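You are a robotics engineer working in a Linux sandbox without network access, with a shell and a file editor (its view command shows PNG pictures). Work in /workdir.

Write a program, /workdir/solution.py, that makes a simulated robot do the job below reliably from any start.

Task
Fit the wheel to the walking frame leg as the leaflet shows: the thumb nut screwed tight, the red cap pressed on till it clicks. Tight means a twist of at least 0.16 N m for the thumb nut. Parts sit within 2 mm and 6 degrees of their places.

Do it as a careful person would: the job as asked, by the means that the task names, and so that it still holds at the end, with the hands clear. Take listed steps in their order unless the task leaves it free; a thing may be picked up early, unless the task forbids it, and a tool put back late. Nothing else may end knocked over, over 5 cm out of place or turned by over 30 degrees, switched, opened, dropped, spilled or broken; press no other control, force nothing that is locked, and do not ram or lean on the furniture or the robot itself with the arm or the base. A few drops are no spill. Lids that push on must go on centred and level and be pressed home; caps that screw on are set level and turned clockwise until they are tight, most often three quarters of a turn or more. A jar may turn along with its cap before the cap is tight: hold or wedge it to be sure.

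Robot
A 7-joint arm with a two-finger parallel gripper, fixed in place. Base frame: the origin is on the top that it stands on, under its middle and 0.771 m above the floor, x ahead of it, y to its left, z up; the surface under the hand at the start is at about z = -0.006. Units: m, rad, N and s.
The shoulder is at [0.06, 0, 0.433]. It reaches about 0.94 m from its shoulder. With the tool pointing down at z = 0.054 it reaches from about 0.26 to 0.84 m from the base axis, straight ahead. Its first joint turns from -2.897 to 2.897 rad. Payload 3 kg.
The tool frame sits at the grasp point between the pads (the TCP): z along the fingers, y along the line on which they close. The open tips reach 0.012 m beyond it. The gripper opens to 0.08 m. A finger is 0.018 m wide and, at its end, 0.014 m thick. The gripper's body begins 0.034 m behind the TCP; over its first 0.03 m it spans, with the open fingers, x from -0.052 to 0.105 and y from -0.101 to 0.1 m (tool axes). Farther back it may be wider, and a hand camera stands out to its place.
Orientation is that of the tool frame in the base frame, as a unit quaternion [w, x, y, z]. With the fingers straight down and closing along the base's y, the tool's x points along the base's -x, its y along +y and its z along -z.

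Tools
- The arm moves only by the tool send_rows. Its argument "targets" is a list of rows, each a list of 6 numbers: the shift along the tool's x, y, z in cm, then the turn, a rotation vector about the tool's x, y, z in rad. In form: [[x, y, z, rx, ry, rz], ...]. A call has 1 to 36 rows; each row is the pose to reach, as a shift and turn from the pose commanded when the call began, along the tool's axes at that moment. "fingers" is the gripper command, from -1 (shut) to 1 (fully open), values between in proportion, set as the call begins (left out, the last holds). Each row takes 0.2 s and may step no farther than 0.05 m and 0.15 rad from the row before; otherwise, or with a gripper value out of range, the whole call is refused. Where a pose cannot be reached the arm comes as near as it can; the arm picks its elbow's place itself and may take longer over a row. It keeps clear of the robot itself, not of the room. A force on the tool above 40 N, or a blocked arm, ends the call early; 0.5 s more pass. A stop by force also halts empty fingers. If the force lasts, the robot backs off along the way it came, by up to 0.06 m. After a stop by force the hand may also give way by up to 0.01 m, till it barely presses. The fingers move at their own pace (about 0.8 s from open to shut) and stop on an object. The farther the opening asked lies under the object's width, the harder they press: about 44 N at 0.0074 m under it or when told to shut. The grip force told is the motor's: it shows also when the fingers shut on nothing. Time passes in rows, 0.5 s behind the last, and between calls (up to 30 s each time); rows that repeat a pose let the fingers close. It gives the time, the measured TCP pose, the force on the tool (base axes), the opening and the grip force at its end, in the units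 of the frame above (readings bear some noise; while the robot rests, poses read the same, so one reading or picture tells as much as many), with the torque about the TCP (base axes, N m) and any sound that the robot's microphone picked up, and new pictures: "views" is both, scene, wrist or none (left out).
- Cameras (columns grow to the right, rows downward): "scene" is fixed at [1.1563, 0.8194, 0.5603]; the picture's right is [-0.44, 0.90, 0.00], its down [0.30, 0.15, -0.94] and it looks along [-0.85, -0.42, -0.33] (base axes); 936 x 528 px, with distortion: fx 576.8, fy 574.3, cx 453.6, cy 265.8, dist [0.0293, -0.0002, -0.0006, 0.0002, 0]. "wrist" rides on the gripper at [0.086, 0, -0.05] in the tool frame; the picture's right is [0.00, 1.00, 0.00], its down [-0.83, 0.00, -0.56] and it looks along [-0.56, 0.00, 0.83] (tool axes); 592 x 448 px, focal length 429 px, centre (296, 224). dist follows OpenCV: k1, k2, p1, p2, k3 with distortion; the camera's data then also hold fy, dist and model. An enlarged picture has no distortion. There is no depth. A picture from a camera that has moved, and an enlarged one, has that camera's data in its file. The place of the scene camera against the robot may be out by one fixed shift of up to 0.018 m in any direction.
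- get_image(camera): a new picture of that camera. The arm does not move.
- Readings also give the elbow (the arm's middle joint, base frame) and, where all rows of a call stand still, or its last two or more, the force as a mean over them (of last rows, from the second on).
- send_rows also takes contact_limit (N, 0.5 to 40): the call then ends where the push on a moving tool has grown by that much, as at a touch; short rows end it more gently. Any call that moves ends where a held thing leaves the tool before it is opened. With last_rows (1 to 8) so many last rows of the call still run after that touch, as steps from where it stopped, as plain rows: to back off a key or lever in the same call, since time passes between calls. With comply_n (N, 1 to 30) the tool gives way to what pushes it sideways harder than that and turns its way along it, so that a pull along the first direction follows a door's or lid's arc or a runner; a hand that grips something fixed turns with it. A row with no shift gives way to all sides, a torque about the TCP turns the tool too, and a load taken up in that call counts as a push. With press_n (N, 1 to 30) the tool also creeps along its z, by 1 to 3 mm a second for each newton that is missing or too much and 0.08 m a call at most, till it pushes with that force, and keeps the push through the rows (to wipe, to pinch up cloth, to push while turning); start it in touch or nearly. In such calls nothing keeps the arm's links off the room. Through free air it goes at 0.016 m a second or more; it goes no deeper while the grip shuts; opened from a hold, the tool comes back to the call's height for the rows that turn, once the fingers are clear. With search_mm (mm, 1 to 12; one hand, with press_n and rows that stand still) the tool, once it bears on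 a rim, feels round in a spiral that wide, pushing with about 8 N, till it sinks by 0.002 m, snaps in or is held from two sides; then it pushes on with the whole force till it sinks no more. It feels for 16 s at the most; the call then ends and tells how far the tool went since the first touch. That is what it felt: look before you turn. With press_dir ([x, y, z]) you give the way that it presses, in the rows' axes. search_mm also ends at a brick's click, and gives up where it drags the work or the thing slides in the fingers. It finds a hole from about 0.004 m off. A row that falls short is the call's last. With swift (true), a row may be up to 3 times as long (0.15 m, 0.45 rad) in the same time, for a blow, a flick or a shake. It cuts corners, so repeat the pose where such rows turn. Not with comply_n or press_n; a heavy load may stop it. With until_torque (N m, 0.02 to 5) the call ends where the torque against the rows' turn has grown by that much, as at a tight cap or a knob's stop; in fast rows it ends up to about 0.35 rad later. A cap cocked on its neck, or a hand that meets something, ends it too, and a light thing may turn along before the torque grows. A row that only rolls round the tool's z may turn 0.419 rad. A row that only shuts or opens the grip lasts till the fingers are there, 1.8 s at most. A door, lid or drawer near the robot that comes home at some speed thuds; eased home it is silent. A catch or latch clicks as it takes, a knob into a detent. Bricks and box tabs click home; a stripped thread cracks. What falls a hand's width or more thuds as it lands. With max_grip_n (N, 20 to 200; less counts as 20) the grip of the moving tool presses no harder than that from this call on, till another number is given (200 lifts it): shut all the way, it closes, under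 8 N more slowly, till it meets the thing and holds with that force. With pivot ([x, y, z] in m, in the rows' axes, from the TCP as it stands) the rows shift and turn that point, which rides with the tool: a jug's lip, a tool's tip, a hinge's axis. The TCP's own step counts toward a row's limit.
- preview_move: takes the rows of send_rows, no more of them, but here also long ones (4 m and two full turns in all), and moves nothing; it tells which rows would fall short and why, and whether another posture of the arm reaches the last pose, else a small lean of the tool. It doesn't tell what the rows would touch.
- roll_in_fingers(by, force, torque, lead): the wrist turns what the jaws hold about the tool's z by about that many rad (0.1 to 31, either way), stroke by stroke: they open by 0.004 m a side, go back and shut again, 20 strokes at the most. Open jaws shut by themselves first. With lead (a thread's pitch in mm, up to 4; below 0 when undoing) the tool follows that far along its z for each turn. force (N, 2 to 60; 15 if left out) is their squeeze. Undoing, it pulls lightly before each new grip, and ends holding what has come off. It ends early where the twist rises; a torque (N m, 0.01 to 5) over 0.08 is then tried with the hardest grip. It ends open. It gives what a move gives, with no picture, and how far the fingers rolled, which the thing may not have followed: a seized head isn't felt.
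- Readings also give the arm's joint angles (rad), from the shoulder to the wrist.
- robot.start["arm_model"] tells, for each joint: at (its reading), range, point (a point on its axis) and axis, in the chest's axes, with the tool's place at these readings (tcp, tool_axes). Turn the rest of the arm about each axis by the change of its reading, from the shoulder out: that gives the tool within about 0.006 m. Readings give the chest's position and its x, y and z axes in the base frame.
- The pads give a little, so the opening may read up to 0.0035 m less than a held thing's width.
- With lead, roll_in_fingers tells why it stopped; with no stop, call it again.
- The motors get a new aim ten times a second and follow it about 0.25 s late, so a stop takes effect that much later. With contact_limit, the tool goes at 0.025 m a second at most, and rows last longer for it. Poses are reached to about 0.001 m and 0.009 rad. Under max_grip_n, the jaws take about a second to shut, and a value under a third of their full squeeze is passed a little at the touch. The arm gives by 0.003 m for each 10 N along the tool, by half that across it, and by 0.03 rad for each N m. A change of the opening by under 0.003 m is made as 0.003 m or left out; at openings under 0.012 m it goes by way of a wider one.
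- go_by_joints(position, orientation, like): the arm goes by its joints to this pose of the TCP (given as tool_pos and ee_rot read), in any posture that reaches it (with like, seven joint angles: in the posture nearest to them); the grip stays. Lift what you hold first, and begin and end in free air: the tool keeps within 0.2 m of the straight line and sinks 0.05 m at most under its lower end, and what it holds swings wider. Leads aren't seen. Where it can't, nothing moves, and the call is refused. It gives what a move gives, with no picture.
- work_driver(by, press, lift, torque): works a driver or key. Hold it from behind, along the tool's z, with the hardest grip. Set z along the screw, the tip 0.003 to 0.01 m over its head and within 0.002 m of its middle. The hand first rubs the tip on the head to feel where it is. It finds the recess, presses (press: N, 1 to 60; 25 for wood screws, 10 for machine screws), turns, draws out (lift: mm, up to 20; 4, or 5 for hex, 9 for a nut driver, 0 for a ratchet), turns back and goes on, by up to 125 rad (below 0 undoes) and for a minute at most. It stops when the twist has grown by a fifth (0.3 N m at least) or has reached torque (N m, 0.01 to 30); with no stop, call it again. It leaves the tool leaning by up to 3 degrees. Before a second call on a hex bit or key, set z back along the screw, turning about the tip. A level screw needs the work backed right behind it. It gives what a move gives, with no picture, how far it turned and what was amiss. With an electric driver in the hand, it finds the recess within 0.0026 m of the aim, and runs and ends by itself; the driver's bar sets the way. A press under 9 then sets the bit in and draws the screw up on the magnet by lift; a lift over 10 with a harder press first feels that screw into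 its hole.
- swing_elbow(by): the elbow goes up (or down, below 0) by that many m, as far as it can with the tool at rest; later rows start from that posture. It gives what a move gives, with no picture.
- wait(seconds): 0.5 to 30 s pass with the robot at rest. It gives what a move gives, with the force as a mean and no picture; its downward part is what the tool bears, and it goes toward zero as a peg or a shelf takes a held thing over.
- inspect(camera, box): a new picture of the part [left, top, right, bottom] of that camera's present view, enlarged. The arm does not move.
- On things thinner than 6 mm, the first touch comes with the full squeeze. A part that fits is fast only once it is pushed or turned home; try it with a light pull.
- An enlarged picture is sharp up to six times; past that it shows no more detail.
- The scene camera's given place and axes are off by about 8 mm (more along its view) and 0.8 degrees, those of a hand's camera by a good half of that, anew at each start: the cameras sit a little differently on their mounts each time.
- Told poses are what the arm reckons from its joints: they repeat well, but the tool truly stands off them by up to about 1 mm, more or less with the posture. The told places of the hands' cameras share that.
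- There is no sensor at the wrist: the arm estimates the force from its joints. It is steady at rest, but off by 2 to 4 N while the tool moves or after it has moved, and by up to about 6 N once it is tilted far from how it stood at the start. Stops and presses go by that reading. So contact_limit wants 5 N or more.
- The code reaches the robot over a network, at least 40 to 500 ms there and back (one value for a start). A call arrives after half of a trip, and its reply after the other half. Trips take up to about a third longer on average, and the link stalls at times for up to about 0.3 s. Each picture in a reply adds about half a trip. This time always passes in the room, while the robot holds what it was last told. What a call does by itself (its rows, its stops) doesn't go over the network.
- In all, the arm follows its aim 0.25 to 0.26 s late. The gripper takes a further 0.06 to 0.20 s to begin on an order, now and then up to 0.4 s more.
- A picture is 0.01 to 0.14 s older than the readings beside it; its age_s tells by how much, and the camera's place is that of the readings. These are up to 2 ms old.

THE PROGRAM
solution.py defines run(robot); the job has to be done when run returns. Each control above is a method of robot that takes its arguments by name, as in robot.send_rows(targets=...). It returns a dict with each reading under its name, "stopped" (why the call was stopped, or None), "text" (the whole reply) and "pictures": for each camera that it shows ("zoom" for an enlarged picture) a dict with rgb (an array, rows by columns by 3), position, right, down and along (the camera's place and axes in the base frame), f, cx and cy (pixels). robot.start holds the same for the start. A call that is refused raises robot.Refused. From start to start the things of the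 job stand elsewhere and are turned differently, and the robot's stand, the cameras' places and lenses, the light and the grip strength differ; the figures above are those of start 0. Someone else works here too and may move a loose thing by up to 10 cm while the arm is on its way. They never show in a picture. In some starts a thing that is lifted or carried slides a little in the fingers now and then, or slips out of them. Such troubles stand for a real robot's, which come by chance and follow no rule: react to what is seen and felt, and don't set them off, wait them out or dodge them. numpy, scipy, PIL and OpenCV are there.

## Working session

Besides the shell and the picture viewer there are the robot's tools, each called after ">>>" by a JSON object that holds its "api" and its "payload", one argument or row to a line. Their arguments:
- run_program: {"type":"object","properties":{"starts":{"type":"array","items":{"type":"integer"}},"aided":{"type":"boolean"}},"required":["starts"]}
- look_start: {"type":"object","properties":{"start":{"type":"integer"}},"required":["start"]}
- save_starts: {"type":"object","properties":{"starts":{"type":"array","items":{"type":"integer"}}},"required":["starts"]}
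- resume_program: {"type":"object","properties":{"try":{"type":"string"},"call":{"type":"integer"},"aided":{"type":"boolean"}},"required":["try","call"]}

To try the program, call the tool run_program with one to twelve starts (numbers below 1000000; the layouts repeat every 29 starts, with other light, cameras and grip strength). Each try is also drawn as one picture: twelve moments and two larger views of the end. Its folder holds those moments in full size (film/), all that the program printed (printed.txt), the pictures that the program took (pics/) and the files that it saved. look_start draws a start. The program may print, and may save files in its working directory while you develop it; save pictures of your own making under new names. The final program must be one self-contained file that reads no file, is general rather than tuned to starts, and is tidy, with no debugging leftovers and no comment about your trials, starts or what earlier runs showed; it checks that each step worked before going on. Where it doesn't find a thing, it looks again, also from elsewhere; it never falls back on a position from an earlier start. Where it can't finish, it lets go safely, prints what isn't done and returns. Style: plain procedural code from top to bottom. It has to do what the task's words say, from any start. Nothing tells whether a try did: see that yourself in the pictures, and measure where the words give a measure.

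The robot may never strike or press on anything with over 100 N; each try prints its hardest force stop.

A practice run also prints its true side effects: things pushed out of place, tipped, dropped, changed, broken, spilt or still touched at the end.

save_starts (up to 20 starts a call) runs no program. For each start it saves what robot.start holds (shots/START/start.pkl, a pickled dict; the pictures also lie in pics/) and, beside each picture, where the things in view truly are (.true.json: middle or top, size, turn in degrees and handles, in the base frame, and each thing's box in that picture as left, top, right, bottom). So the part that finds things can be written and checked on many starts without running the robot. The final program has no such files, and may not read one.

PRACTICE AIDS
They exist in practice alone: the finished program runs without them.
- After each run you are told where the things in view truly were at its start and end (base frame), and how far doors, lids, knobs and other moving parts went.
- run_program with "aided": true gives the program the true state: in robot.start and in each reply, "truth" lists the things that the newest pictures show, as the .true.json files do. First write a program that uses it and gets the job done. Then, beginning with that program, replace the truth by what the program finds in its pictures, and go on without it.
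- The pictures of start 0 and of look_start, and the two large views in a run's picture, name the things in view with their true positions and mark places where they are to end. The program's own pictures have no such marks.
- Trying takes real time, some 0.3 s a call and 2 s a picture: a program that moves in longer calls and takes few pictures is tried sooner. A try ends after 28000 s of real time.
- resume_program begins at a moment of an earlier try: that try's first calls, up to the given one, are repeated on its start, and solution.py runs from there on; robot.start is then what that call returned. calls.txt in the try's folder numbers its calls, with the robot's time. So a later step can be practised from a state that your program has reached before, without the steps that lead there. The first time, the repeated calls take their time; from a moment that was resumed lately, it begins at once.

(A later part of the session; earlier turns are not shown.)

```bash
cd /workdir && cat src/e_look.py
```

```text
# ------------------------------------------------------------------ looking

TILTS = [np.zeros(3)] + [heading(k * np.pi / 4) * tilt for tilt in (0.17, 0.33) for k in range(8)]
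TUMBLES = [heading(k * np.pi / 8) * tilt for tilt in (0.55, 0.85, 1.2, np.pi / 2) for k in range(16)]


def right_colour(view, part):
    mix, ring = MARKS[part["kind"]][:2]
    face = heading(ALL_ROUND) * ring * MM + UP * size(part["kind"], "height") / 2
    colour = np.median(laid_out(view, part["p"] + face[None] @ part["R"].T)[0][0], 0)
    if mix == DARK:
        return part["kind"] == "wheel" or np.ptp(colour) < 0.45
    return colour @ mix > LEAST_TINT[part["kind"]]


def levelled(part):
    """The part as lying flat, unless it is plainly tilted."""
    return {**part, "R": np.eye(3)} if part["R"][2, 2] > 0.96 else part


def fit_lying(view, part, window):
    """Fits a part that lies about as given."""
    guess = levelled(part)
    depths = np.arange(-1, 2) * 0.02 if KIT["calibrated"] else np.arange(-3, 4) * 0.03
    prior = guess, np.array([window, window, 0.005 if KIT["calibrated"] else 0.03]), 0.25
    fit = best_fit(view, variants(view, guess, depths, TILTS), window, prior)
    return fit if fit["support"] > GOOD_FIT else None


def fit_fallen(view, part, window):
    """Fits a part that has landed on its side, against something or on top of it."""
    guesses = variants(view, part, [-0.03, 0], TUMBLES) + variants(view, part, np.arange(-9, 1) * 0.03, TILTS)
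    fit = best_fit(view, guesses, window, (part, 0.1, 3.0))
    return fit if fit["support"] > GOOD_FIT + 0.1 else None


def missing(kind):
    return KIT["to_fit"].count(kind) - [part["kind"] for part in KIT["loose"]].count(kind)


def taken(point):
    """Whether a known part is at this place already."""
    return any(np.linalg.norm((part["p"] - point)[:2]) < size(part["kind"], "radius") + 0.006
               for part in KIT["loose"] + KIT["fitted"][:2])


def go_and_see(robot, point, distance, yaw):
    """Holds the wrist camera over a point, as steeply as the arm's reach allows."""
    for extra in (0, 0.6, -0.6):
        for lean in (0.6, 0.45, 0.75, 0.3, 0.15, 0.0):
            R = hand(yaw + extra, lean)
            p = seeing(over_mat(point), R, distance)
            if posture(p, R) is not None and posture(lifted(p), R) is not None:
                if travel(robot, p, R):
                    return True
                break
    return False


def scan(robot, effort):
    """Takes a picture, and a closer one of each spot in it that may be a part not yet found.
    From an effort of one on faint spots count too, and from two on parts that don't lie flat."""
    view = wide_picture(robot)
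    for kind in [kind for kind in MARKS if missing(kind) > 0]:
        spotted = [point for score, point in spots(view, kind) if effort or score > 2 * MARKS[kind][-1]]
        for point in [point for point in spotted if not taken(point)][:4 if effort else 2]:
            if missing(kind) > 0 and not taken(point):
                close = close_picture(robot, point, size(kind, "radius") + 0.016)
                guess = body(kind, point - UP * size(kind, "height") * 0.3)
                part = fit_lying(close, guess, 0.008) or (effort > 1 and fit_fallen(close, guess, 0.008))
                if part and right_colour(close, part) and not taken(part["p"]):
                    KIT["loose"].append(levelled(part))
    return view


def toward_robot():
    return np.arctan2(-KIT["mat_axes"][1, 0], -KIT["mat_axes"][0, 0])


def search(robot, places=()):
    """Looks for the missing parts, at these places and along the mat, in rounds from other sides."""
    for effort, across, distance, turned in ((1, 0.0, 0.36, 0.0), (2, -0.06, 0.33, 0.5), (2, 0.06, 0.42, -0.5)):
        stops = [(place, 0.3, angle) for place in places for angle in (turned, turned + 1.6 * np.sign(across - 0.01))]
        stops += [(from_mat(along, across), distance, turned) for along in (-0.18, 0.02, 0.24)]
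        for point, height, angle in stops:
            wanted = any(missing(kind) > 0 for kind in KIT["to_fit"])
            if wanted and go_and_see(robot, point, height, toward_robot() + angle):
                set_jaws(robot, FULL_OPENING)
                scan(robot, effort)


def survey(robot):
    """Finds the mat with the scene camera, then the parts with the wrist camera. Returns its pictures."""
    scene = robot.start["pictures"]["scene"]
    move(robot, ARM["p"] + UP * max(0.34 - ARM["p"][2], 0.01))
    for angle in (0.8, -1.6, 0.8, 0.0):
        if find_mat([as_view(scene)], np.zeros(3), 1.0, 0.0):
            break
        move(robot, turn(UP * angle) @ ARM["p"], turn(UP * angle) @ ARM["R"])
        scene = robot.get_image(camera="scene")["pictures"]["scene"]
    else:
        raise Trouble("the mat was not found")
    views = [scan(robot, 0) for along in (0.0, -0.2, 0.24)
             if go_and_see(robot, from_mat(along, 0), 0.39, toward_robot())]
    find_mat(views, KIT["mat_middle"], 0.5, KIT["mat_z"])
    search(robot)
    return views


def fit_axle(view, guess, window, height_spread):
    depths = np.arange(-5, 6) * 0.03 if height_spread > 0.003 else [0]
    prior = guess, np.array([window, window, height_spread]), 0.01
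    return best_fit(view, variants(view, guess, depths, TILTS[:1]), window, prior)


def greenness(views, point, direction):
    """How much a strip from this point on looks like bare mat, rather than like the leg."""
    strips = [laid_out(view, point + np.arange(0.04, 0.2, 0.002)[None, :, None] * direction) for view in views]
    greens = np.concatenate([colours[seen] @ [-1, 1, 0] for colours, seen in strips])
    return np.median(greens) if len(greens) else 0.0


def find_axle(robot, views):
    """The axle stands on the leg's black end block. Returns fits of its tip from three sides."""
    blocks = sorted([(score, point) for view in views for score, point in spots(view, "axle")
                     if np.all(np.abs(on_mat(point)[:2]) < KIT["mat_half"] - 0.02) and not taken(point)],
                    key=lambda block: 4 * np.linalg.norm(on_mat(block[1])[:2]) - block[0])
    for _, point in blocks[:5]:
        axle, fits = body("axle", point + UP * 0.08), []
        for turned in (0.9, 0.0, -0.9, -1.8, 1.8):
            R = hand(toward_robot() + turned)
            if len(fits) < 3 and travel(robot, seeing(axle["p"], R, 0.15), R):
                view = close_picture(robot, axle["p"], 0.03)
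                fit = fit_axle(view, axle, 0.018, 0.02)
                if fit["support"] > GOOD_FIT:
                    axle = body("axle", fit["p"])
                    fits.append(fit)
                elif not fits and turned == 0.0:
                    break
        if len(fits) == 3:
            both_ways = [KIT["mat_axes"], KIT["mat_axes"] @ turn(UP * np.pi)]
            KIT.update(axle=axle, leg_axes=min(both_ways, key=lambda axes: greenness(views, point, -axes[:, 0])))
            return fits
    raise Trouble("the axle was not found")


def placed(fit, fix, scale):
    """Where a fitted body is by this calibration, and the line of sight to it."""
    told, local = fit["sighting"]
    view = corrected(*told, fix)
    return view["p"] + scale * view["R"] @ local, view["R"] @ local


def calibrate(groups):
    """Finds the camera's mount and the kit's scale at which the fits of each group, all of one body, agree.
    Returns the places of these bodies, or None if they stay far apart."""
    def residuals(x):
        terms = [x[:6] / 0.006, (x[6:7] - 1) / 0.04]
        for group, place in zip(groups, x[7:].reshape(-1, 3)):
            for p, sight in [placed(fit, x[:6], x[6]) for fit in group]:
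                terms += [np.cross(p - place, unit(sight)) / (0.4 * MM), [(p - place) @ sight / (sight @ sight) / 0.007]]
        return np.concatenate(terms)

    start = np.r_[np.zeros(6), 1, np.ravel([group[0]["p"] for group in groups])]
    result = least_squares(residuals, start, loss="soft_l1", f_scale=2, x_scale="jac")
    if np.sqrt(np.mean(result.fun ** 2)) > 1.5:
        return None
    MODEL["fix"], KIT["scale"] = result.x[:6], result.x[6]
    return result.x[7:].reshape(-1, 3)


def see_all_round(robot, part):
    """Fits of one part from six poses of the hand."""
    toward = bearing_of(part["p"])[0] + np.pi
    points, fits = obstacles(KIT["loose"]), []
    for turned, lean, offset in ((1.5, 0.0, (0, 0, 90)), (1.5, 0.3, (40, 80, 160)), (0.0, 0.45, (-10, 0, 90)),
                                 (0.0, -0.15, (30, -70, 150)), (-1.5, 0.0, (0, 0, 90)), (-1.5, 0.3, (40, -30, 110))):
        options = []
        for more_turn, more_lean, back in lattice([-0.4, 0, 0.4], [-0.3, -0.15, 0, 0.15], [0, 20, 40]):
            R = hand(toward + turned + more_turn, lean + more_lean)
            p = part["p"] - R @ (np.array(offset) + UP * back) * MM
            options.append((abs(more_turn) + 2 * abs(more_lean) + back / 40, way_out(p, UP, 0.01), R))
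        plan = cheapest(options, FULL_OPENING, np.vstack([points, points + UP * 0.015]))
        if plan and plan["cost"] < RISKY and travel(robot, plan["p"], plan["R"]):
            read(robot.wait(seconds=0.5))
            view = close_picture(robot, part["p"], size(part["kind"], "radius") + 0.018)
            fit = fit_lying(view, part, 0.018)
            if fit:
                fits.append(fit)
                part = fit
    return fits


def measure_kit(robot):
    """Finds everything, calibrates the wrist camera, and puts all the places right by it."""
    views = survey(robot)
    tips = find_axle(robot, views)
    KIT["mat_z"] = KIT["axle"]["p"][2] - size("axle", "height")
    small = [part for part in KIT["loose"] if part["kind"] != "wheel"]
    for part in sorted(small, key=lambda part: (part["kind"] != "washer", abs(on_mat(part["p"])[1]))):
        fits = see_all_round(robot, part)
        places = calibrate([tips, fits + [part]]) if len(fits) >= 5 else None
        if places is not None:
            break
    else:
        raise Trouble("the wrist camera could not be calibrated")
    KIT.update(calibrated=True, axle=body("axle", places[0]), mat_z=places[0][2] - size("axle", "height"))
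    for part in KIT["loose"]:
        part["p"] = placed(part, MODEL["fix"], KIT["scale"])[0]
    KIT["pegs"] = [part["p"] for part in KIT["loose"] if part["kind"] == "washer"]
    for view in views:
        view.update(corrected(*view["told"], MODEL["fix"]))
    find_mat(views, KIT["mat_middle"], 0.5, KIT["mat_z"])


def look_at_axle(robot, R):
    """Measures anew where the axle's tip is, since the leg has some play in its jig."""
    for distance, turned in ((0.14, 0.0), (0.15, 0.5), (0.13, -0.5), (0.14, 1.2)):
        axes = turn(UP * turned) @ R
        if travel(robot, seeing(KIT["axle"]["p"], axes, distance), axes):
            view = close_picture(robot, KIT["axle"]["p"] - UP * 0.005, 0.016 + 0.01 * abs(turned))
            guess = body("cap", KIT["axle"]["p"]) if KIT["capped"] else KIT["axle"]
            fit = fit_axle(view, guess, 0.006 + 0.01 * abs(turned), 0.003 if KIT["capped"] else 0.2 * MM)
            if fit["support"] > 0.45:
                KIT["axle"]["p"][:2] = fit["p"][:2]
                return True
        elif KIT["held"] and not holding():
            return False
    raise Trouble("the axle's tip was not seen")


def height_on_axle(robot, kind, seat):
    """How far over its seat a part is seen on the axle, or None if it isn't there."""
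    for turned in (0.0, 1.0, -2.0):
        look_at_axle(robot, hand(yaw_of(ARM["R"]) + turned))
        middle = on_axle(seat / 2)
        view = close_picture(robot, middle, size(kind, "radius") + 0.006 - seat * 0.3 * MM)
        guesses = [guess for height in np.arange(seat - 2, 10, 2.0)
                   for guess in variants(view, body(kind, on_axle(height)), [0], TILTS[:1])]
        fit = best_fit(view, guesses, 1.5 * MM, (body(kind, middle), np.array([0.5 * MM, 0.5 * MM, 0.1]), 0.03))
        if fit["support"] > 0.38 and np.linalg.norm((fit["p"] - middle)[:2]) < 0.004:
            return fit["p"][2] - on_axle(seat)[2]
    return None


def holding():
    return KIT["held"] is not None and ARM["width"] > 0.75 * (open_for(KIT["held"]["kind"]) - 0.01)


def look_in_hand(robot):
    """Measures how the part sits in the fingers. False if it isn't seen there."""
    kind, p, R = KIT["held"]["kind"], ARM["p"], ARM["R"]
    guess = body(kind, p + R @ KIT["held"]["p"], R @ KIT["held"]["R"])
    view = close_picture(robot, guess["p"], size(kind, "radius") + 0.006)
    for spread in (1, 3):
        turns = [R[:, 1] * angle for angle in np.arange(-2 * spread, 2 * spread + 1) * 0.13]
        guesses = variants(view, guess, np.arange(-spread, spread + 1) * 0.025, turns)
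        fit = best_fit(view, guesses, 0.004 * spread, (guess, 0.004 * spread, 0.3 * spread))
        if fit["support"] > GOOD_FIT:
            break
    if fit["support"] < 0.45:
        return False
    KIT["held"] = body(kind, (fit["p"] - p) @ R, R.T @ fit["R"])
    return True
```

```bash
cd /workdir && cat src/a_base.py src/shapes.py
```

```text
"""Fits the wheel to the walking frame leg.

The leaflet's order is spacer, bearing, wheel, bearing, washer, thumb nut, cap.
The scene camera finds the mat, the wrist camera does all the measuring: it is
first calibrated on one of the parts, and from then on the outlines of the parts
and of the axle are fitted to enlarged pictures, on the mat, in the fingers and
on the axle. Lengths are in metres and in the base frame unless marked as mm.
"""
import cv2
import numpy as np
from scipy.optimize import least_squares
from scipy.spatial.transform import Rotation

MM = 0.001
UP = np.array([0.0, 0.0, 1.0])

TIP = 0.012             # the fingertips, beyond the TCP
PALM = 0.034            # the gripper's body, behind the TCP
FULL_OPENING = 0.08
GIVE = 0.0003           # of the arm, for each newton along the tool
MAT_THICKNESS = 0.004
TRAVEL_HEIGHT = 0.165   # of the TCP over the mat
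RISKY = 10.0            # the cost of a pose that reaches far out beside the mat
GOOD_FIT = 0.55         # the share of an outline that has to lie on edges

ARM = {}                # the latest readings
MODEL = {}              # the arm's joints and the wrist camera's mount
KIT = {}                # the mat, the axle, the loose parts and the fitted ones


class Trouble(Exception):
    """A step did not work."""


# ---------------------------------------------------------------- geometry

def unit(v):
    return v / np.maximum(np.linalg.norm(v, axis=-1, keepdims=True), 1e-12)


def turn(vector):
    return Rotation.from_rotvec(vector).as_matrix()


def rotvec(matrix):
    return Rotation.from_matrix(matrix).as_rotvec()


def heading(angle):
    return np.stack([np.cos(angle), np.sin(angle), np.zeros_like(angle)], -1)


def angle_between(a, b):
    return float(np.arccos(np.clip(unit(a) @ unit(b), -1, 1)))


def swing(a, b):
    """The shortest rotation that takes direction a to direction b."""
    return turn(unit(np.cross(a, b)) * angle_between(a, b))


def hand(yaw, lean=0.0):
    """Fingers down with the camera's side toward yaw; lean raises that side."""
    x = heading(yaw)
    return np.column_stack([x, np.cross(-UP, x), -UP]) @ turn([0, lean, 0])


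def yaw_of(R):
    return np.arctan2(R[0, 1], -R[1, 1])


def bearing_of(p):
    """Direction and level distance of a point from the shoulder."""
    d = p - MODEL["shoulder"]
    return np.arctan2(d[1], d[0]), np.hypot(d[0], d[1])


def wrist_roll(p, R):
    """The last joint's angle for this pose, within its range."""
    middle = MODEL["range"][6].mean()
    return (bearing_of(p)[0] - yaw_of(R) - middle) % (2 * np.pi) - np.pi + middle


# -------------------------------------------------------------- kinematics

def forward(q):
    """TCP, tool axes and Jacobian at these joint angles."""
    R, t = np.eye(3), MODEL["chest"]
    axes, points = [], []
    turns = turn(MODEL["axis"] * (q - MODEL["at"])[:, None])
    for axis, point, T in zip(MODEL["axis"], MODEL["point"], turns):
        axes.append(R @ axis)
        points.append(R @ point + t)
        t, R = t + R @ (point - T @ point), R @ T
    tcp, axes = R @ MODEL["tcp"] + t, np.array(axes)
    jacobian = np.vstack([np.cross(axes, tcp - np.array(points)).T, axes.T])
    return tcp, R @ MODEL["tool_axes"].T, jacobian


def posture(p, R):
    """Elbow-up joint angles for a pose, or None if it is not comfortably in reach."""
    q = np.array([bearing_of(p)[0], 0.5, 0.0, 2.2, 0.0, 0.44, wrist_roll(p, R)])
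    freedom = np.array([1, 1, 0.5, 1, 0.4, 1, 1])
    for _ in range(40):
        tcp, axes, jacobian = forward(q)
        error = np.r_[p - tcp, rotvec(R @ axes.T)]
        if np.abs(error).max() < 5e-4:
            low, high = MODEL["range"].T
            inside = np.all((q > low + 0.05) & (q < high - 0.04))
            return q if inside and q[3] > 0.75 and abs(q[2]) < 0.8 and abs(q[4]) < 1.2 else None
        A = jacobian * freedom
        step = freedom * (A.T @ np.linalg.solve(A @ A.T + 1e-4 * np.eye(6), error))
        q = q + step * min(1.0, 0.4 / np.abs(step).max())
    return None


# ------------------------------------------------------------------ motion

def read(reply):
    w, x, y, z = reply["ee_rot"]
    ARM.update(p=np.array(reply["tool_pos"]), R=Rotation.from_quat([x, y, z, w]).as_matrix(),
               q=np.array(reply["joint angles"]), width=reply["grip_width"],
               twist=reply["moment"][2], force=np.array(reply["contact_force"]),
               stopped=reply["stopped"], text=reply["text"])
    ARM["heard"] = ARM.get("heard", "") + reply["text"].partition("heard:")[2].partition("\n")[0]
    return reply


def turned_from(R):
    return np.linalg.norm(rotvec(ARM["R"].T @ R))


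def line(p0, R0, p1, R1, step):
    """Poses along a straight line; the hand turns the way that the wrist allows."""
    yaws = [bearing_of(p)[0] + np.pi - wrist_roll(p, R) for p, R in ((p0, R0), (p1, R1))]
    leans = [rotvec(hand(yaw).T @ R) for yaw, R in zip(yaws, (R0, R1))]
    sweep = abs(yaws[1] - yaws[0]) + np.linalg.norm(leans[1] - leans[0])
    count = int(max(1, np.ceil(np.linalg.norm(p1 - p0) / step), np.ceil(sweep / 0.13)))
    return [(p0 + (p1 - p0) * k,
             hand(yaws[0] + (yaws[1] - yaws[0]) * k) @ turn(leans[0] + (leans[1] - leans[0]) * k))
            for k in np.arange(1, count + 1) / count]


def as_rows(poses):
    return [np.r_[100 * ARM["R"].T @ (p - ARM["p"]), rotvec(ARM["R"].T @ R)].tolist()
            for p, R in poses]


def move(robot, p, R=None, step=0.03, rest=0, **options):
    """Moves in a straight line. False if the move was stopped or fell short."""
    R = ARM["R"] if R is None else R
    for _ in range(12):
        poses = line(ARM["p"], ARM["R"], p, R, step)
        last = len(poses) <= 20
        read(robot.send_rows(targets=as_rows(poses + poses[-1:] * rest if last else poses[:18]),
                             **options))
        if ARM["stopped"] or "out of reach" in ARM["text"]:
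            return False
        if last:
            return True
    return False


def settle(robot, p, R, within=0.5 * MM):
    """Takes out what is left of a move's error across the vertical."""
    for _ in range(3):
        if np.linalg.norm((p - ARM["p"]) * [1, 1, 0.3]) > within or turned_from(R) > 25 * within:
            move(robot, p, R, rest=1)


def feel(robot, p, limit, R=None):
    """Moves slowly toward p. False if a push of that many newtons keeps the tool from getting there."""
    for _ in range(4):
        before, width = ARM["p"], ARM["width"]
        if move(robot, p, R, step=0.004, contact_limit=limit):
            return True
        if np.linalg.norm(ARM["p"] - before) < MM or ARM["width"] < width - 0.004:
            break
    return np.linalg.norm(p - ARM["p"]) < 0.7 * MM


def ease(robot, p, R, back, limit):
    """Feels its way to p from the side that back points to, and crawls the last of it. False at a touch."""
    return feel(robot, p + 0.005 * back, limit, R) and move(robot, p, R, step=MM, contact_limit=limit)


def push(robot, p, R, force):
    """Pushes straight down: to p, to that force or to a snap. Short steps take out the arm's give."""
    rest, heard, slid, strain = ARM["force"][2], ARM["heard"], 0.0, np.zeros(3)
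    for _ in range(40):
        height, room = ARM["p"][2], force - (ARM["force"][2] - rest)
        if room < 1 or height - p[2] < 0.7 * MM or ARM["heard"].count("snap") > heard.count("snap"):
            break
        depth = min(slid + np.clip(room * GIVE, MM, 2.5 * MM), 0.006)
        aim = np.r_[p[:2], max(p[2], height - depth)]
        if not move(robot, aim, R, step=0.003, contact_limit=float(max(room + 2, 6))):
            return
        slid, strain = max(height - ARM["p"][2], 0), strain + aim - ARM["p"]
    move(robot, ARM["p"] - strain, step=0.004)


def set_jaws(robot, opening):
    fingers = float(np.clip(2 * opening / FULL_OPENING - 1, -1, 1))
    if abs(ARM["width"] - opening) > 1.5 * MM:
        read(robot.send_rows(targets=[[0.0] * 6] * 2, fingers=fingers))


def lifted(p):
    """The point at travel height, and in easy reach, from which p is approached."""
    angle, distance = bearing_of(p)
    level = MODEL["shoulder"] * [1, 1, 0] + heading(angle) * np.clip(distance, 0.36, 0.76)
    return level + UP * max(p[2], KIT["mat_z"] + TRAVEL_HEIGHT)


def sweep(robot, p, R):
    """A move through free air. Long ones go by the joints, which keeps the elbow up and the wrist round."""
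    q = posture(p, R)
    if q is None or np.abs(q - ARM["q"]).max() < 0.35:
        return move(robot, p, R, step=0.035)
    x, y, z, w = Rotation.from_matrix(R).as_quat()
    try:
        read(robot.go_by_joints(position=p.tolist(), orientation=[w, x, y, z], like=q.tolist()))
    except robot.Refused:
        return move(robot, p, R, step=0.035)
    return not ARM["stopped"]


def over_mat(p):
    """The nearest point to p at which the hand can turn without sweeping past the mat's sides."""
    along, across, up = on_mat(p)
    return from_mat(along, np.clip(across, -0.06, 0.06), up)


def travel(robot, p, R):
    """Goes to a pose: straight if it is near and the way is clear, else at travel height. False if it failed."""
    if posture(p, R) is None:
        return False
    start, end = lifted(ARM["p"]), lifted(p)
    legs = [(move, start, ARM["R"]), (sweep, end, R), (move, p, R)]
    if short_cut(p, R):
        legs = legs[2:]
    elif abs(wrist_roll(p, R) - wrist_roll(ARM["p"], ARM["R"])) > 0.3:
        legs[1:2] = [(sweep, lifted(over_mat(start)), ARM["R"]), (sweep, lifted(over_mat(end)), R), (sweep, end, R)]
    for go, point, axes in legs:
        if np.linalg.norm(point - ARM["p"]) > 0.004 or turned_from(axes) > 0.03:
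            if not go(robot, point, axes) and (ARM["stopped"] or np.linalg.norm(point - ARM["p"]) > 0.03):
                return False
    return np.linalg.norm(p - ARM["p"]) < 0.008 and turned_from(R) < 0.06


def wake(robot):
    read(robot.start)
    MODEL.update({key: np.array(value, float) for key, value in robot.start["arm_model"].items()})
    MODEL["chest"] = np.array(robot.start["chest position"])
    MODEL["shoulder"] = MODEL["chest"] + MODEL["point"][1]
    wrist = robot.start["pictures"]["wrist"]
    told = np.column_stack([wrist["right"], wrist["down"], wrist["along"]])
    MODEL.update(mount_R=ARM["R"].T @ told, mount_p=ARM["R"].T @ (wrist["position"] - ARM["p"]),
                 lens={key: wrist[key] for key in ("f", "cx", "cy")}, frame=wrist["rgb"].shape[1::-1],
                 fix=np.zeros(6))


# ----------------------------------------------------------------- cameras

def project(view, points):
    """Pixels and depths of points."""
    local = (points - view["p"]) @ view["R"]
    depth = np.maximum(local[..., 2], 1e-4)
    return local[..., :2] / depth[..., None] * view["f"] + [view["cx"], view["cy"]], depth


def ray(view, pixel):
    return unit(view["R"] @ [pixel[0] - view["cx"], pixel[1] - view["cy"], view["f"]])


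def on_level(view, pixel, z):
    direction = ray(view, pixel)
    return view["p"] + direction * (z - view["p"][2]) / min(direction[2], -1e-3)


def corrected(p, R, fix):
    """A told place of the wrist camera, put right by the calibration."""
    return {"p": p + R @ fix[:3], "R": R @ turn(fix[3:])}


def wrist_view(p, R):
    """The wrist camera as it would stand with the tool in this pose."""
    return {**MODEL["lens"], **corrected(p + R @ MODEL["mount_p"], R @ MODEL["mount_R"], MODEL["fix"])}


def seeing(point, R, distance):
    """Where the TCP has to be for the wrist camera to look straight at a point from that distance."""
    view = wrist_view(np.zeros(3), R)
    return point - view["p"] - distance * view["R"][:, 2]


def as_view(picture):
    told = np.column_stack([picture["right"], picture["down"], picture["along"]])
    told = picture["position"], Rotation.from_matrix(told).as_matrix()
    return {"rgb": picture["rgb"], "f": picture["f"], "cx": picture["cx"] - 0.5, "cy": picture["cy"] - 0.5,
            "told": told, "tool": (ARM["p"], ARM["R"], ARM["width"]), **corrected(*told, MODEL["fix"])}


def wide_picture(robot):
    return as_view(robot.get_image(camera="wrist")["pictures"]["wrist"])


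def close_picture(robot, point, reach):
    """An enlarged wrist picture of all that lies within reach of a point."""
    width, height = MODEL["frame"]
    pixel, depth = project(wrist_view(ARM["p"], ARM["R"]), point)
    half = np.clip(reach * MODEL["lens"]["f"] / depth, height / 12, height / 2) * np.array([width / height, 1])
    pixel = np.clip(pixel, half, [width, height] - half)
    box = np.clip(np.r_[pixel - half, pixel + half].round(), 0, [width, height] * 2)
    return as_view(robot.inspect(camera="wrist", box=box.astype(int).tolist())["pictures"]["zoom"])



# The kit's proportions, in mm about the middle of each part and about the tip of the axle.
# Tips is how far down the fingertips take it. Rims are (radius, height), walls (radius, low, high)
# and solids (inner, outer, low, high).
SHAPES = {
    "spacer": {"radius": 9.62, "height": 11.46, "tips": -4.4,
               "rims": [(9.26, 5.73), (5.97, 5.73), (9.6, 5.25), (9.6, -5.4)],
               "walls": [(9.55, -4.5, 4.5)], "solids": [(6.2, 9.2, -5.2, 5.1)]},
    "bearing": {"radius": 12.39, "height": 7.72, "tips": -3.0,
                "rims": [(11.87, 3.8), (10.47, 3.9), (7.45, 3.9), (5.74, 3.85), (12.41, 3.3), (12.38, -3.4)],
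                "walls": [(12.39, -2.5, 2.5)], "solids": [(6.1, 12.2, -3.2, 3.1)]},
    "wheel": {"radius": 59.7, "height": 34.35, "tips": 8.5,
              "rims": [(19.05, 17.2), (13.7, 17.4), (47.85, 12.1), (43.75, 12.0), (59.65, 7.0), (59.6, -6.7)],
              "walls": [], "solids": [(14.3, 18.7, -16.8, 16.8), (44.0, 54.0, -11.7, 11.7), (0, 59.0, -6.4, 6.7)]},
    "washer": {"radius": 11.44, "height": 3.99, "tips": -3.2,
               "rims": [(11.15, 2.0), (5.52, 2.0), (11.43, 1.5), (11.42, -1.55)],
               "walls": [], "solids": [(5.9, 11.2, -1.4, 1.35)]},
    "nut": {"radius": 16.25, "height": 15.4, "tips": -4.0, "lobes": 0.04,
            "rims": [(15.62, 7.5), (5.28, 7.85), (15.62, -7.3)],
            "walls": [], "solids": [(5.6, 14.8, -7.1, 7.3)]},
    "cap": {"radius": 9.62, "height": 14.46, "tips": -4.0,
            "rims": [(9.6, 4.3), (9.6, -6.95)],
            "walls": [(9.6, -6.0, 3.5)], "solids": [(0, 9.4, -6.8, 4.0)]},
    "axle": {"radius": 4.68, "height": 108.0,
             "rims": [(3.82, 0.0), (3.85, -1.42)],
             "walls": [(4.68, -16.0, -2.5)], "solids": [(0, 3.7, -1.3, -0.05)]},
}

# The leg and the blocks of its jig: from and to along the leg, half width, and top (mm from the axle's tip).
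LEG = [(-283, -19, 13, -81), (-19, 19, 19.5, -79), (19, 35, 19.5, -84),
       (-249, -224, 27.5, -84), (-145, -120, 27.5, -84), (-62, -37, 27.5, -84)]

# How each kind shows from above: a mix of log red, green and blue, the radius (mm) at which that
# is strong, radii at which it is weak, the height (mm), and the least contrast worth a closer look.
DARK = (0, -1, 0)
MARKS = {
    "washer": ((0, 1, -1), 8.5, (1, 16), 11, 0.05),
    "nut": ((-1, 0, 1), 8.5, (21,), 13, 0.2),
    "cap": ((1, -1, 0), 5, (15,), 11, 0.2),
    "bearing": ((1, -1, 0), 9, (2, 16), 6, 0.02),
    "spacer": (DARK, 7.5, (15,), 8, 0.2),
    "wheel": (DARK, 54, (33, 70), 27, 0.04),
    "axle": (DARK, 16, (30,), 28, 0.1),
}
LEAST_TINT = {"washer": 0.35, "nut": 0.25, "cap": 0.42, "bearing": 0.05}

# The leaflet's order. Each part has the height of its middle when seated, against the axle's tip,
# and how far over that seat the fingers have to let it go at the latest (both in mm).
STEPS = [("spacer", -73.4, 3.0), ("bearing", -63.7, 3.0), ("wheel", -49.7, -1.5), ("bearing", -33.6, 7.0),
         ("washer", -27.9, 2.5), ("nut", -17.7, 5.0), ("cap", -2.1, -3.0)]
```

```bash
cd /workdir && cat src/b_fit.py src/c_spot.py src/d_plan.py
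```

```text
# ---------------------------------------------------------- outline fitting

def body(kind, p, R=None):
    """A part, or the axle, standing at p with its own z along its bore."""
    return {"kind": kind, "p": np.array(p, float), "R": np.eye(3) if R is None else R}


def size(kind, measure):
    return SHAPES[kind][measure] * KIT["scale"] * MM


def finger_boxes(opening, stroke=0.0):
    """Middles and half sizes of the two fingers in the tool's axes, with room for each to close by a stroke."""
    return [(np.array([0, side * ((opening - stroke) / 2 + y), z]), np.array([x, y + stroke / 2, half_length]))
            for side in (-1, 1) for x, y, z, half_length in ((0.009, 0.007, 0.003, 0.009), (0.01, 0.013, -0.02, 0.014))]


def behind_fingers(view, points):
    p, R, opening = view["tool"]
    eye, points = (view["p"] - p) @ R, (points - p) @ R
    hidden = np.zeros(points.shape[:-1], bool)
    for middle, half in finger_boxes(opening):
        cuts = np.sort([(middle + side * (half + 0.7 * MM) - eye) / (points - eye + 1e-9) for side in (-1, 1)], 0)
        hidden |= cuts[0].max(-1) < np.minimum(cuts[1].min(-1), 1)
    return hidden


def behind_axle(view, points):
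    tip, sight = KIT["axle"]["p"], view["p"] - points
    nearest = ((tip - points) * sight)[:, :2].sum(1) / (sight[:, :2] ** 2).sum(1)
    share = np.clip(nearest, 0, np.maximum((tip[2] - points[:, 2]) / sight[:, 2], 0))
    passing = np.linalg.norm((points + share[:, None] * sight - tip)[:, :2], axis=1)
    return (share > 0) & (passing < size("axle", "radius"))


def outline(view, thing):
    """The edge points of a body that this view shows, in mm of its drawing, and their normals."""
    shape, factor = SHAPES[thing["kind"]], KIT["scale"] * MM
    eye = (view["p"] - thing["p"]) @ thing["R"] / factor
    lines = []
    for radius, height in shape["rims"]:
        angle = np.linspace(0, 2 * np.pi, int(np.clip(6 * radius, 60, 120)), endpoint=False) + [[0], [0.01]]
        wave = 1 + shape.get("lobes", 0) * np.cos(9 * angle)
        lines.append(heading(angle) * radius * wave[..., None] + UP * height)
    for radius, low, high in shape["walls"]:
        if np.hypot(*eye[:2]) > 1.5 * radius:
            for side in (-1, 1):
                angle = np.arctan2(eye[1], eye[0]) + side * np.arccos(radius / np.hypot(*eye[:2]))
                heights = np.arange(low, high, 0.7) + [[0], [0.1]]
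                lines.append(heading(angle) * radius + UP * heights[..., None])
    pairs = np.concatenate(lines, 1)
    points, sight = pairs[0], eye - pairs[0]
    world = thing["p"] + factor * pairs @ thing["R"].T
    pixels, _ = project(view, world)
    seen = np.all((pixels[0] > 3) & (pixels[0] < np.array(view["rgb"].shape[1::-1]) - 4), 1)
    seen &= ~behind_fingers(view, world[0])
    if KIT["calibrated"] and thing["kind"] != "axle":
        seen &= ~behind_axle(view, world[0])
    for inner, outer, low, high in shape["solids"]:
        ends = np.sort(np.clip((np.array([[low], [high]]) - points[:, 2]) / (sight[:, 2] + 1e-9), 0, 1), 0)
        nearest = np.clip(-(points * sight)[:, :2].sum(1) / (sight[:, :2] ** 2).sum(1), *ends)
        radii = np.linalg.norm(points[:, :2] + np.vstack([ends, nearest])[..., None] * sight[:, :2], axis=-1)
        seen &= (ends[0] == ends[1]) | (radii.min(0) > outer) | (radii.max(0) < inner)
    tangents = unit(pixels[1] - pixels[0])[seen]
    return points[seen], pixels[0][seen], tangents[:, ::-1] * [1, -1]


def sample(image, pixels):
    return cv2.remap(image, pixels.astype(np.float32), None, cv2.INTER_LINEAR, borderMode=cv2.BORDER_REPLICATE)


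def shades(rgb, blur):
    return np.log(cv2.GaussianBlur(rgb.astype(np.float32), (0, 0), blur) + 25)


def edge_field(shade, clear):
    """Edge directions as doubled angles; edges steeper than clear all count the same."""
    gx, gy = (cv2.Sobel(shade, cv2.CV_32F, dx, 1 - dx, scale=1 / 8) for dx in (1, 0))
    field = np.dstack([(gx * gx - gy * gy).sum(2), 2 * (gx * gy).sum(2)])
    return field / (np.linalg.norm(field, axis=2, keepdims=True) + np.float32(clear ** 2))


def doubled(normals):
    return np.stack([normals[..., 0] ** 2 - normals[..., 1] ** 2, 2 * normals[..., 0] * normals[..., 1]], -1)


def pixels_per_mm(view, point):
    return view["f"] * MM / project(view, point)[1]


def match(view, thing, reach):
    """For each point of the outline, the best edge within reach (mm) across it."""
    if "shade" not in view:
        view["shade"] = shades(view["rgb"], 1.3)
    points, pixels, normals = outline(view, thing)
    if len(points) < 12:
        return None
    zoom = pixels_per_mm(view, thing["p"])
    span = max(reach * zoom, 3.0)
    offsets = np.arange(-int(span) - 2, int(span) + 3)
    along = np.array([-2.5, 0, 2.5])[:, None, None, None] * (normals[:, ::-1] * [1, -1])[:, None]
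    strip = np.mean([sample(view["shade"], pixels[:, None] + offsets[:, None] * normals[:, None] + shift)
                     for shift in along], 0)
    steep = np.linalg.norm(strip[:, 2:] - strip[:, :-2], axis=2) / 2
    before, here, after = steep[:, :-2], steep[:, 1:-1], steep[:, 2:]
    clear = here / (here + 0.02) * (here >= before) * (here >= after) * (here > 0.006)
    best = np.arange(len(points)), np.argmax(clear * np.exp(-(offsets[2:-2] / span) ** 2), 1)
    fraction = (after - before)[best] / np.maximum(2 * (2 * here - before - after)[best], 1e-9)
    shift = offsets[2:-2][best[1]] + np.clip(fraction, -0.5, 0.5)
    return {"points": points, "normals": normals, "edges": pixels + shift[:, None] * normals,
            "weight": clear[best] / zoom / np.sqrt(len(points)),
            "support": np.mean(clear[best] * (np.abs(shift) < max(1.2, 0.012 * reach * zoom, 0.17 * zoom)))}


def solve(view, matched, thing, prior, softness):
    """The pose that brings the outline onto the matched edges. It is drawn toward the prior,
    by its spreads in place (m) and in tilt (rad)."""
    expected, place, tilt = prior
    spin = 10.0 if "lobes" in SHAPES[thing["kind"]] else 1e-3
    limit = max(softness * pixels_per_mm(view, thing["p"]), 0.7)

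    def shifted(x):
        return body(thing["kind"], thing["p"] + x[:3] * MM, thing["R"] @ turn(x[3:] / 10))

    def residuals(x):
        moved = shifted(x)
        pixels, _ = project(view, moved["p"] + KIT["scale"] * MM * matched["points"] @ moved["R"].T)
        miss = ((pixels - matched["edges"]) * matched["normals"]).sum(1)
        return np.r_[(moved["p"] - expected["p"]) / place, (moved["R"] - expected["R"])[:, 2] / tilt, x[5] / spin,
                     50 * matched["weight"] * limit * np.sign(miss) * np.sqrt(np.log1p((miss / limit) ** 2))]

    return shifted(least_squares(residuals, np.zeros(6), x_scale="jac", ftol=1e-3, max_nfev=12).x)


def refine(view, thing, prior):
    """Fits a body to the edges near its outline; its support is the share of it that lies on edges."""
    for reach in (1.2, 0.8, 0.5, 0.3):
        matched = match(view, thing, reach)
        if matched:
            thing = solve(view, matched, thing, prior, reach / 3)
    matched = match(view, thing, 0.3)
    return {**thing, "support": matched["support"] if matched else 0.0}


def peaks(scores, apart, count):
    """The highest local maxima, as (score, (column, row))."""
    rows, columns = np.nonzero(scores == cv2.dilate(scores, np.ones((2 * apart + 1,) * 2)))
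    order = np.argsort(-scores[rows, columns])[:count]
    return [(scores[rows[k], columns[k]], np.array([columns[k], rows[k]])) for k in order]


def rough_fits(view, guesses, window):
    """Slides each guess across the picture, by up to window (m), to where its outline fits best."""
    first = guesses[0]
    zoom = pixels_per_mm(view, first["p"])
    shrink = min(1.0, max(30 / SHAPES[first["kind"]]["radius"], 0.9) / zoom)
    small = cv2.resize(view["rgb"], None, fx=shrink, fy=shrink, interpolation=cv2.INTER_AREA)
    slack = int(window / MM * zoom * shrink) + 1
    field = np.pad(edge_field(shades(small, 0.8), 0.025), ((slack, slack + 1), (slack, slack + 1), (0, 0)))
    fits = []
    for guess in guesses:
        _, pixels, normals = outline(view, guess)
        if len(pixels) < 12:
            continue
        cells = ((pixels + 0.5) * shrink).astype(int)
        (left, top), (right, bottom) = cells.min(0), cells.max(0) + 1
        pattern = np.zeros((bottom - top, right - left, 2), np.float32)
        np.add.at(pattern, (cells[:, 1] - top, cells[:, 0] - left), doubled(normals))
        scores = cv2.matchTemplate(field[top:bottom + 2 * slack, left:right + 2 * slack], pattern, cv2.TM_CCORR)
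        for score, place in peaks(scores, 3, 2):
            shift = (place - slack) / shrink / pixels_per_mm(view, guess["p"]) * MM
            fits.append((score / (len(pixels) + 20), {**guess, "p": guess["p"] + view["R"][:, :2] @ shift}))
    return [thing for _, thing in sorted(fits, key=lambda fit: -fit[0])]


def variants(view, thing, depths, turns):
    """The body at other distances (as shares) along the line of sight, and otherwise turned."""
    spins = np.arange(3) * 2 * np.pi / 27 if "lobes" in SHAPES[thing["kind"]] else [0]
    return [body(thing["kind"], thing["p"] + depth * (thing["p"] - view["p"]),
                 turn(vector) @ thing["R"] @ turn(UP * spin))
            for depth in depths for vector in turns for spin in spins]


def alike(a, b, distance, angle):
    return np.linalg.norm(a["p"] - b["p"]) < distance and angle_between(a["R"][:, 2], b["R"][:, 2]) < angle


def best_fit(view, guesses, window, prior):
    """The best supported fit that starts from one of the guesses. Its sighting is what the picture tells
    whatever the calibration: the camera's told place, and the body's place before it at a scale of one."""
    expected, place, _ = prior
    tried, best = [], {**guesses[0], "support": 0.0}
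    for thing in rough_fits(view, guesses, window):
        sight = thing["p"] - view["p"]
        pull = sight / place
        thing["p"] = thing["p"] + sight * (pull @ ((expected["p"] - thing["p"]) / place)) / (pull @ pull + 0.015 ** -2)
        if not any(alike(thing, other, 1.5 * MM, 0.1) for other in tried):
            tried.append(thing)
            best = max(best, refine(view, thing, prior), key=lambda fit: fit["support"])
        if len(tried) >= (4 if best["support"] > 0.7 else 14):
            break
    return {**best, "sighting": (view["told"], (best["p"] - view["p"]) @ view["R"] / KIT["scale"])}


# ----------------------------------------------------------------- spotting

def laid_out(view, points):
    """The picture's log colours at points of a level, and which of these it shows."""
    pixels, depth = project(view, points)
    seen = np.all((pixels > 0) & (pixels < np.array(view["rgb"].shape[1::-1]) - 1), -1) & (depth > 0.01)
    return np.log(sample(view["rgb"], pixels).astype(np.float32) + 12), seen


def level_grid(middle, reach, cell, z):
    steps = np.arange(-reach, reach, cell)
    x, y = np.meshgrid(middle[0] + steps, middle[1] + steps)
    return np.dstack([x, y, np.full_like(x, z)])


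def find_mat(views, middle, reach, z):
    """The mat is the largest green patch. Notes its middle, its axes and its half sizes."""
    cell = reach / 250
    points = level_grid(middle, reach, cell, z)
    green = np.zeros(points.shape[:2], np.uint8)
    for view in views:
        colours, seen = laid_out(view, points)
        seen &= (np.hypot(points[..., 0], points[..., 1]) < 1.0) & (colours.max(2) > np.log(50))
        tint = cv2.GaussianBlur(colours[..., 1] - np.maximum(colours[..., 0], colours[..., 2] - 0.15), (0, 0), 1)
        ranked = np.sort(tint[seen])
        if len(ranked) * cell ** 2 > 0.06:
            plain, strong = ranked[len(ranked) // 3], ranked[-int(0.02 / cell ** 2)]
            green |= seen & (tint > max((plain + strong) / 2, plain + 0.08))
    green = cv2.morphologyEx(green, cv2.MORPH_OPEN, np.ones((3, 3)))
    green = cv2.morphologyEx(green, cv2.MORPH_CLOSE, np.ones((7, 7)))
    count, labels, stats, _ = cv2.connectedComponentsWithStats(green)
    if count < 2 or stats[1:, cv2.CC_STAT_AREA].max() * cell ** 2 < 0.02:
        return False
    patch = points[labels == 1 + np.argmax(stats[1:, cv2.CC_STAT_AREA])][:, :2]
    (x, y), (length, width), degrees = cv2.minAreaRect(patch.astype(np.float32))
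    along = heading(np.radians(degrees + 90 * (length < width)))
    along *= np.sign(along @ ([x, y, 0] - MODEL["shoulder"]))
    KIT.update(mat_middle=np.array([x, y, 0]), mat_axes=np.column_stack([along, np.cross(UP, along), UP]),
               mat_half=np.array([max(length, width), min(length, width)]) / 2)
    return True


def on_mat(points):
    """Points in the mat's axes: along it and away from the robot, across it, and up."""
    return (points - KIT["mat_middle"] - UP * KIT["mat_z"]) @ KIT["mat_axes"]


def from_mat(along, across, up=0.0):
    return KIT["mat_middle"] + KIT["mat_axes"] @ [along, across, KIT["mat_z"] + up]


def on_counter(p):
    """The point under p at the mat's level."""
    return p * [1, 1, 0] + UP * KIT["mat_z"]


def spots(view, kind):
    """Places where the picture shows a round patch of this kind's tint and size, best first."""
    mix, ring, plain_rings, height, least = MARKS[kind]
    z = KIT["mat_z"] + height * MM
    cell = max(1.0, ring / 12)
    points = level_grid(on_level(view, (view["cx"], view["cy"]), z), 0.34, cell * MM, z)
    colours, seen = laid_out(view, points)
    tint = cv2.GaussianBlur(colours @ np.float32(mix), (0, 0), 0.8)

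    def around(radius):
        return np.array([np.roll(tint, np.round(radius / cell * step[:2]).astype(int), (0, 1))
                         for step in heading(np.arange(12) * np.pi / 6)])

    contrast = around(ring) - np.max([around(radius) for radius in plain_rings], 0)
    scores = np.partition(contrast, 3, 0)[3] * cv2.erode(seen.astype(np.uint8), np.ones((21, 21)))
    found = [(score, points[row, column]) for score, (column, row) in peaks(scores, 10, 8) if score > least]
    return [(score, point) for score, point in found if not behind_fingers(view, point[None])[0]]


# ----------------------------------------------------------------- planning

def box(low, high):
    low, high = np.array(low) * MM, np.array(high) * MM
    return (low + high) / 2, (high - low) / 2


# The hand without its fingers, in the tool's axes: palm, body, wrist, side block, bracket, camera.
HAND_BOXES = [box((-22, -102, -70), (22, 102, -34)), box((-32, -102, -110), (32, 102, -70)),
              box((-50, -50, -220), (50, 50, -110)), box((-52, -17, -85), (-20, 17, -45)),
              box((20, -20, -100), (85, 20, -78)), box((75, -21, -90), (100, 21, -60)),
              box((88, -21, -90), (112, 21, -48))]
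ALL_ROUND = np.arange(24) * np.pi / 12
CORNERS = np.array([(x, y, z) for x in (-1, 1) for y in (-1, 1) for z in (-1, 1)])


def rim_points(thing):
    rings = [heading(np.linspace(0, 2 * np.pi, int(8 + 0.7 * radius), endpoint=False)) * radius + UP * height
             for radius, height in SHAPES[thing["kind"]]["rims"]]
    return thing["p"] + KIT["scale"] * MM * np.vstack(rings) @ thing["R"].T


def lattice(xs, ys, zs):
    return np.stack(np.meshgrid(xs, ys, zs), -1).reshape(-1, 3)


def obstacles(things):
    """Points on the leg in its jig, on the axle, on the washer's peg, on the robot's stand and on these things."""
    leg = [lattice([-4, 4], [-4, 4], np.arange(-70, 1, 10.0))]
    for near, far, half, top in LEG:
        along, across = np.linspace(near, far, 2 + (far - near) // 10), np.linspace(-half, half, 2 + int(half / 6))
        leg += [lattice(along, across, [top]), lattice([near, far], across, [-100]), lattice(along, [-half, half], [-100])]
    plate = np.vstack([lattice([0.143], np.linspace(-0.13, 0.213, 25), [0.06, 0.08, 0.099]),
                       lattice(np.linspace(-0.1, 0.143, 18), [-0.13, 0.213], [0.06, 0.08, 0.099])])
    column = MODEL["shoulder"] * [1, 1, 0] + np.vstack([0.1 * heading(np.linspace(-2, 2, 16)) + UP * z
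                                                        for z in np.arange(0.12, 0.4, 0.03)])
    leg = KIT["axle"]["p"] + KIT["scale"] * MM * np.vstack(leg) @ KIT["leg_axes"].T
    pegs = [peg + 0.0065 * heading(np.arange(8) * np.pi / 4) for peg in KIT["pegs"]]
    return np.vstack([leg, plate, column] + pegs + [rim_points(thing) for thing in things])


def floor_under(points):
    inside = np.all(np.abs(on_mat(points)[:, :2]) < KIT["mat_half"] - MM, 1)
    return KIT["mat_z"] - MAT_THICKNESS * ~inside


def crowding(path, R, opening, points):
    """How near a hand on this path comes to things, as a cost; infinite if it would touch one.
    What stands well behind the mat, on the leg's side, is not known, so reaching out there costs too."""
    local = (points[np.linalg.norm(points - path[0], axis=1) < 0.33] - path[:, None]) @ R
    boxes = finger_boxes(opening, 0.004) + HAND_BOXES
    gaps = [(np.abs(local - middle) - half).max(-1).min(initial=1) for middle, half in boxes]
    corners = on_mat(path[0] + np.vstack([middle + CORNERS * half for middle, half in HAND_BOXES]) @ R.T)
    fingers, rest = min(gaps[:4]), min(*gaps[4:], corners[:, 2].min() - 0.004)
    if fingers < 1.5 * MM or rest < 4 * MM:
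        return np.inf
    beside = (corners[:, 1] * np.sign(on_mat(KIT["axle"]["p"])[1])).max() - KIT["mat_half"][1] - 0.06
    return max(0, 1 - fingers / 0.006) + max(0, 1 - rest / 0.014) + max(0, beside / 0.03) + RISKY * (beside > 0.03)


def screened(point, eye, points):
    """Whether one of the points stands in the line of sight."""
    along = (points - point) @ unit(eye - point)
    aside = np.linalg.norm(np.cross(points - point, unit(eye - point)), axis=1)
    return np.any((along > 0.015) & (along < np.linalg.norm(eye - point)) & (aside < 0.009))


def short_cut(p, R):
    """Whether a pose is so near, and the way there so open, that the hand need not rise first."""
    near = np.linalg.norm(p - ARM["p"]) < 0.2 and abs(wrist_roll(p, R) - wrist_roll(ARM["p"], ARM["R"])) < 0.6
    if not (near and KIT["calibrated"]) or min(p[2], ARM["p"][2]) < KIT["mat_z"] + 0.04:
        return False
    path, points = np.linspace(p, ARM["p"], 12), obstacles(KIT["loose"] + KIT["fitted"])
    wide = KIT["held"] is not None and KIT["held"]["kind"] == "wheel"
    return not wide and all(crowding(path, axes, ARM["width"], points + UP * 0.008) < 0.5 for axes in (R, ARM["R"]))


def way_out(p, direction, length):
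    """The path that draws back from p, and goes on from there to travel height."""
    ready = p + direction * length
    return np.vstack([np.linspace(p, ready, 4), np.linspace(ready, lifted(ready), 6)[1:]])


def cheapest(options, opening, points, avoid=()):
    """The best of these (cost, path, R) that is clear and in reach, or None. Those to avoid cost more."""
    middle, present = MODEL["range"][6].mean(), wrist_roll(ARM["p"], ARM["R"])
    priced = []
    for cost, path, R in options:
        roll = wrist_roll(path[0], R)
        cost += 0.06 * abs(roll - present) + 0.03 * (roll - middle) ** 2
        priced.append((cost + 2 * sum(np.trace(R.T @ other) > 2.8 for other in avoid), path, R))
    best = None
    for cost, path, R in sorted(priced, key=lambda option: option[0]):
        if best and cost > best["cost"]:
            break
        cost += crowding(path, R, opening, points)
        if cost < (best["cost"] if best else np.inf) and all(posture(path[k], R) is not None for k in (-1, 3, 0)):
            best = {"cost": cost, "p": path[0], "ready": path[3], "R": R, "opening": opening}
    return best


def open_for(kind, spare=0.009):
    return (0.039 * KIT["scale"] if kind == "wheel" else 2 * size(kind, "radius")) + spare


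def plan_grasp(part, others, avoid=()):
    """A way to take a part by its sides, as deep and as square as its surroundings allow.
    In a tight spot the jaws open less and may take it off their middle."""
    kind, axis = part["kind"], part["R"][:, 2]
    lowest = floor_under(rim_points(part)).min() + size(kind, "height") / 2
    middle, points, best = part["p"] + UP * max(0, lowest - part["p"][2]), obstacles(others), None
    leans, reach = (np.arange(-6, 7) * 0.15, TIP) if axis[2] > 0.6 else (np.arange(-9, 10) * 0.15, TIP - 0.004)
    for spare, shifts in ((0.009, [0]), (0.006, [-0.003, 0.003])):
        opening, options = open_for(kind, spare), []
        ends = lattice([-0.009, 0.009], np.outer([-1, 1], opening / 2 + np.array([-spare / 2, 0.014])).ravel(), [TIP])
        for yaw, lean, shift in lattice(ALL_ROUND, leans, shifts):
            R = swing(UP, axis) @ hand(yaw + np.arctan2(axis[1], axis[0]), lean)
            inset = np.clip(0.014 * lean + shift, -0.005, 0.005)
            shallow = 0.009 * abs(np.sin(lean)) - inset * np.sin(lean)
            p = middle + axis * (size(kind, "tips") + shallow) - R @ [-inset, 0, reach]
            tips = p + ends @ R.T
            rise = max(0, (floor_under(tips) + 0.5 * MM - tips[:, 2]).max())
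            hold = size(kind, "height") / 2 - size(kind, "tips") - shallow - rise
            if hold > 2.2 * MM:
                path = way_out(p + UP * rise, -R[:, 2], 0.045)
                cost = abs(lean) + max(0, 6.5 - hold / MM) * 0.6 + 100 * rise + 150 * abs(shift)
                options.append((cost + 1.5 * screened(middle, wrist_view(path[3], R)["p"], points), path, R))
        plan = cheapest(options, opening, points, avoid)
        if plan and (best is None or plan["cost"] < best["cost"]):
            best = plan
        if best and best["cost"] < 1.5:
            break
    return best


def upright(R, middle):
    """The pose, near to R, in which the held part stands upright with its middle there."""
    R = swing(R @ KIT["held"]["R"][:, 2], UP) @ R
    return middle - R @ KIT["held"]["p"], R


def plan_threading(avoid):
    """A way to lower the held part, upright, onto the axle."""
    level = swing(KIT["held"]["R"][:, 2], -UP)
    poses = [upright(hand(yaw) @ level, on_axle(-30)) for yaw in yaw_of(ARM["R"]) + ALL_ROUND]
    options = [(0.2 * turned_from(R), way_out(p, UP, 0.04), R) for p, R in poses]
    return cheapest(options, open_for(KIT["held"]["kind"]), around_axle(), avoid)


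def around_axle():
    """The obstacles, but for the axle and what sits close round it."""
    points = obstacles(KIT["loose"] + KIT["fitted"])
    return points[np.linalg.norm((points - KIT["axle"]["p"])[:, :2], axis=1) > 0.03]


def plan_touch(point, lean, opening):
    """A way to bring the fingertips' lowest edge straight down along the axle, to a point."""
    turned = [hand(yaw, lean) for yaw in yaw_of(ARM["R"]) + ALL_ROUND]
    rise = KIT["axle"]["p"][2] + 0.02 - point[2]
    plan = cheapest([(0, way_out(point - R @ lowest_edge(lean), UP, rise), R) for R in turned], opening, around_axle())
    if plan is None:
        raise Trouble("the hand finds no room at the axle")
    return plan


def lowest_edge(lean):
    return np.array([-0.009 * np.sign(lean), 0, TIP])


def on_axle(height):
    """The point of the axle at a height in mm of the drawing."""
    return KIT["axle"]["p"] + UP * height * KIT["scale"] * MM


def free_places(radius):
    """Open places on the mat with their costs, best first: near the hand, and with room to take a part again."""
    half_length, half_width = KIT["mat_half"] - radius - 0.008
    points, places = obstacles(KIT["loose"]), []
    for along, across, _ in lattice(np.linspace(-1, 1, 30) * half_length, np.linspace(-1, 1, 10) * half_width, [0]):
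        p = from_mat(along, across)
        from_robot, from_axle = bearing_of(p)[1], np.linalg.norm((p - KIT["axle"]["p"])[:2])
        room = np.linalg.norm((points - p)[:, :2], axis=1).min() - radius
        if 0.27 < from_robot < 0.76 and from_axle > 0.125 and room > 0.02:
            cramped = 30 * max(0, 0.15 - from_axle) + 10 * max(0, 0.3 - from_robot) + 10 * max(0, 0.035 - room)
            places.append((3 * np.linalg.norm(p - ARM["p"]) + 2 * abs(across) + cramped, p))
    return sorted(places, key=lambda place: place[0])


def resting(place, yaw):
    """The pose in which the held part meets the mat at a place, as upright as the hand's bulk allows."""
    kind, middle, axis = KIT["held"]["kind"], KIT["held"]["p"], KIT["held"]["R"][:, 2]
    lean = np.clip(np.arctan2(axis[0], -axis[2]), -0.38, 0.75)
    R = hand(yaw, lean)
    tilt = angle_between(R @ axis, UP)
    p = place + UP * (size(kind, "radius") * np.sin(tilt) + size(kind, "height") / 2 * np.cos(tilt)) - R @ middle
    return p + UP * max(0, (place - p - R @ lowest_edge(lean))[2]), R


def plan_put_down(avoid):
    kind, options = KIT["held"]["kind"], []
    for cost, place in free_places(size(kind, "radius"))[:30]:
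        for p, R in [resting(place, yaw) for yaw in yaw_of(ARM["R"]) + ALL_ROUND]:
            options.append((cost + 0.2 * turned_from(R), way_out(p, UP, 0.04), R))
    return cheapest(options, open_for(kind), obstacles(KIT["loose"] + KIT["fitted"]), avoid)
```

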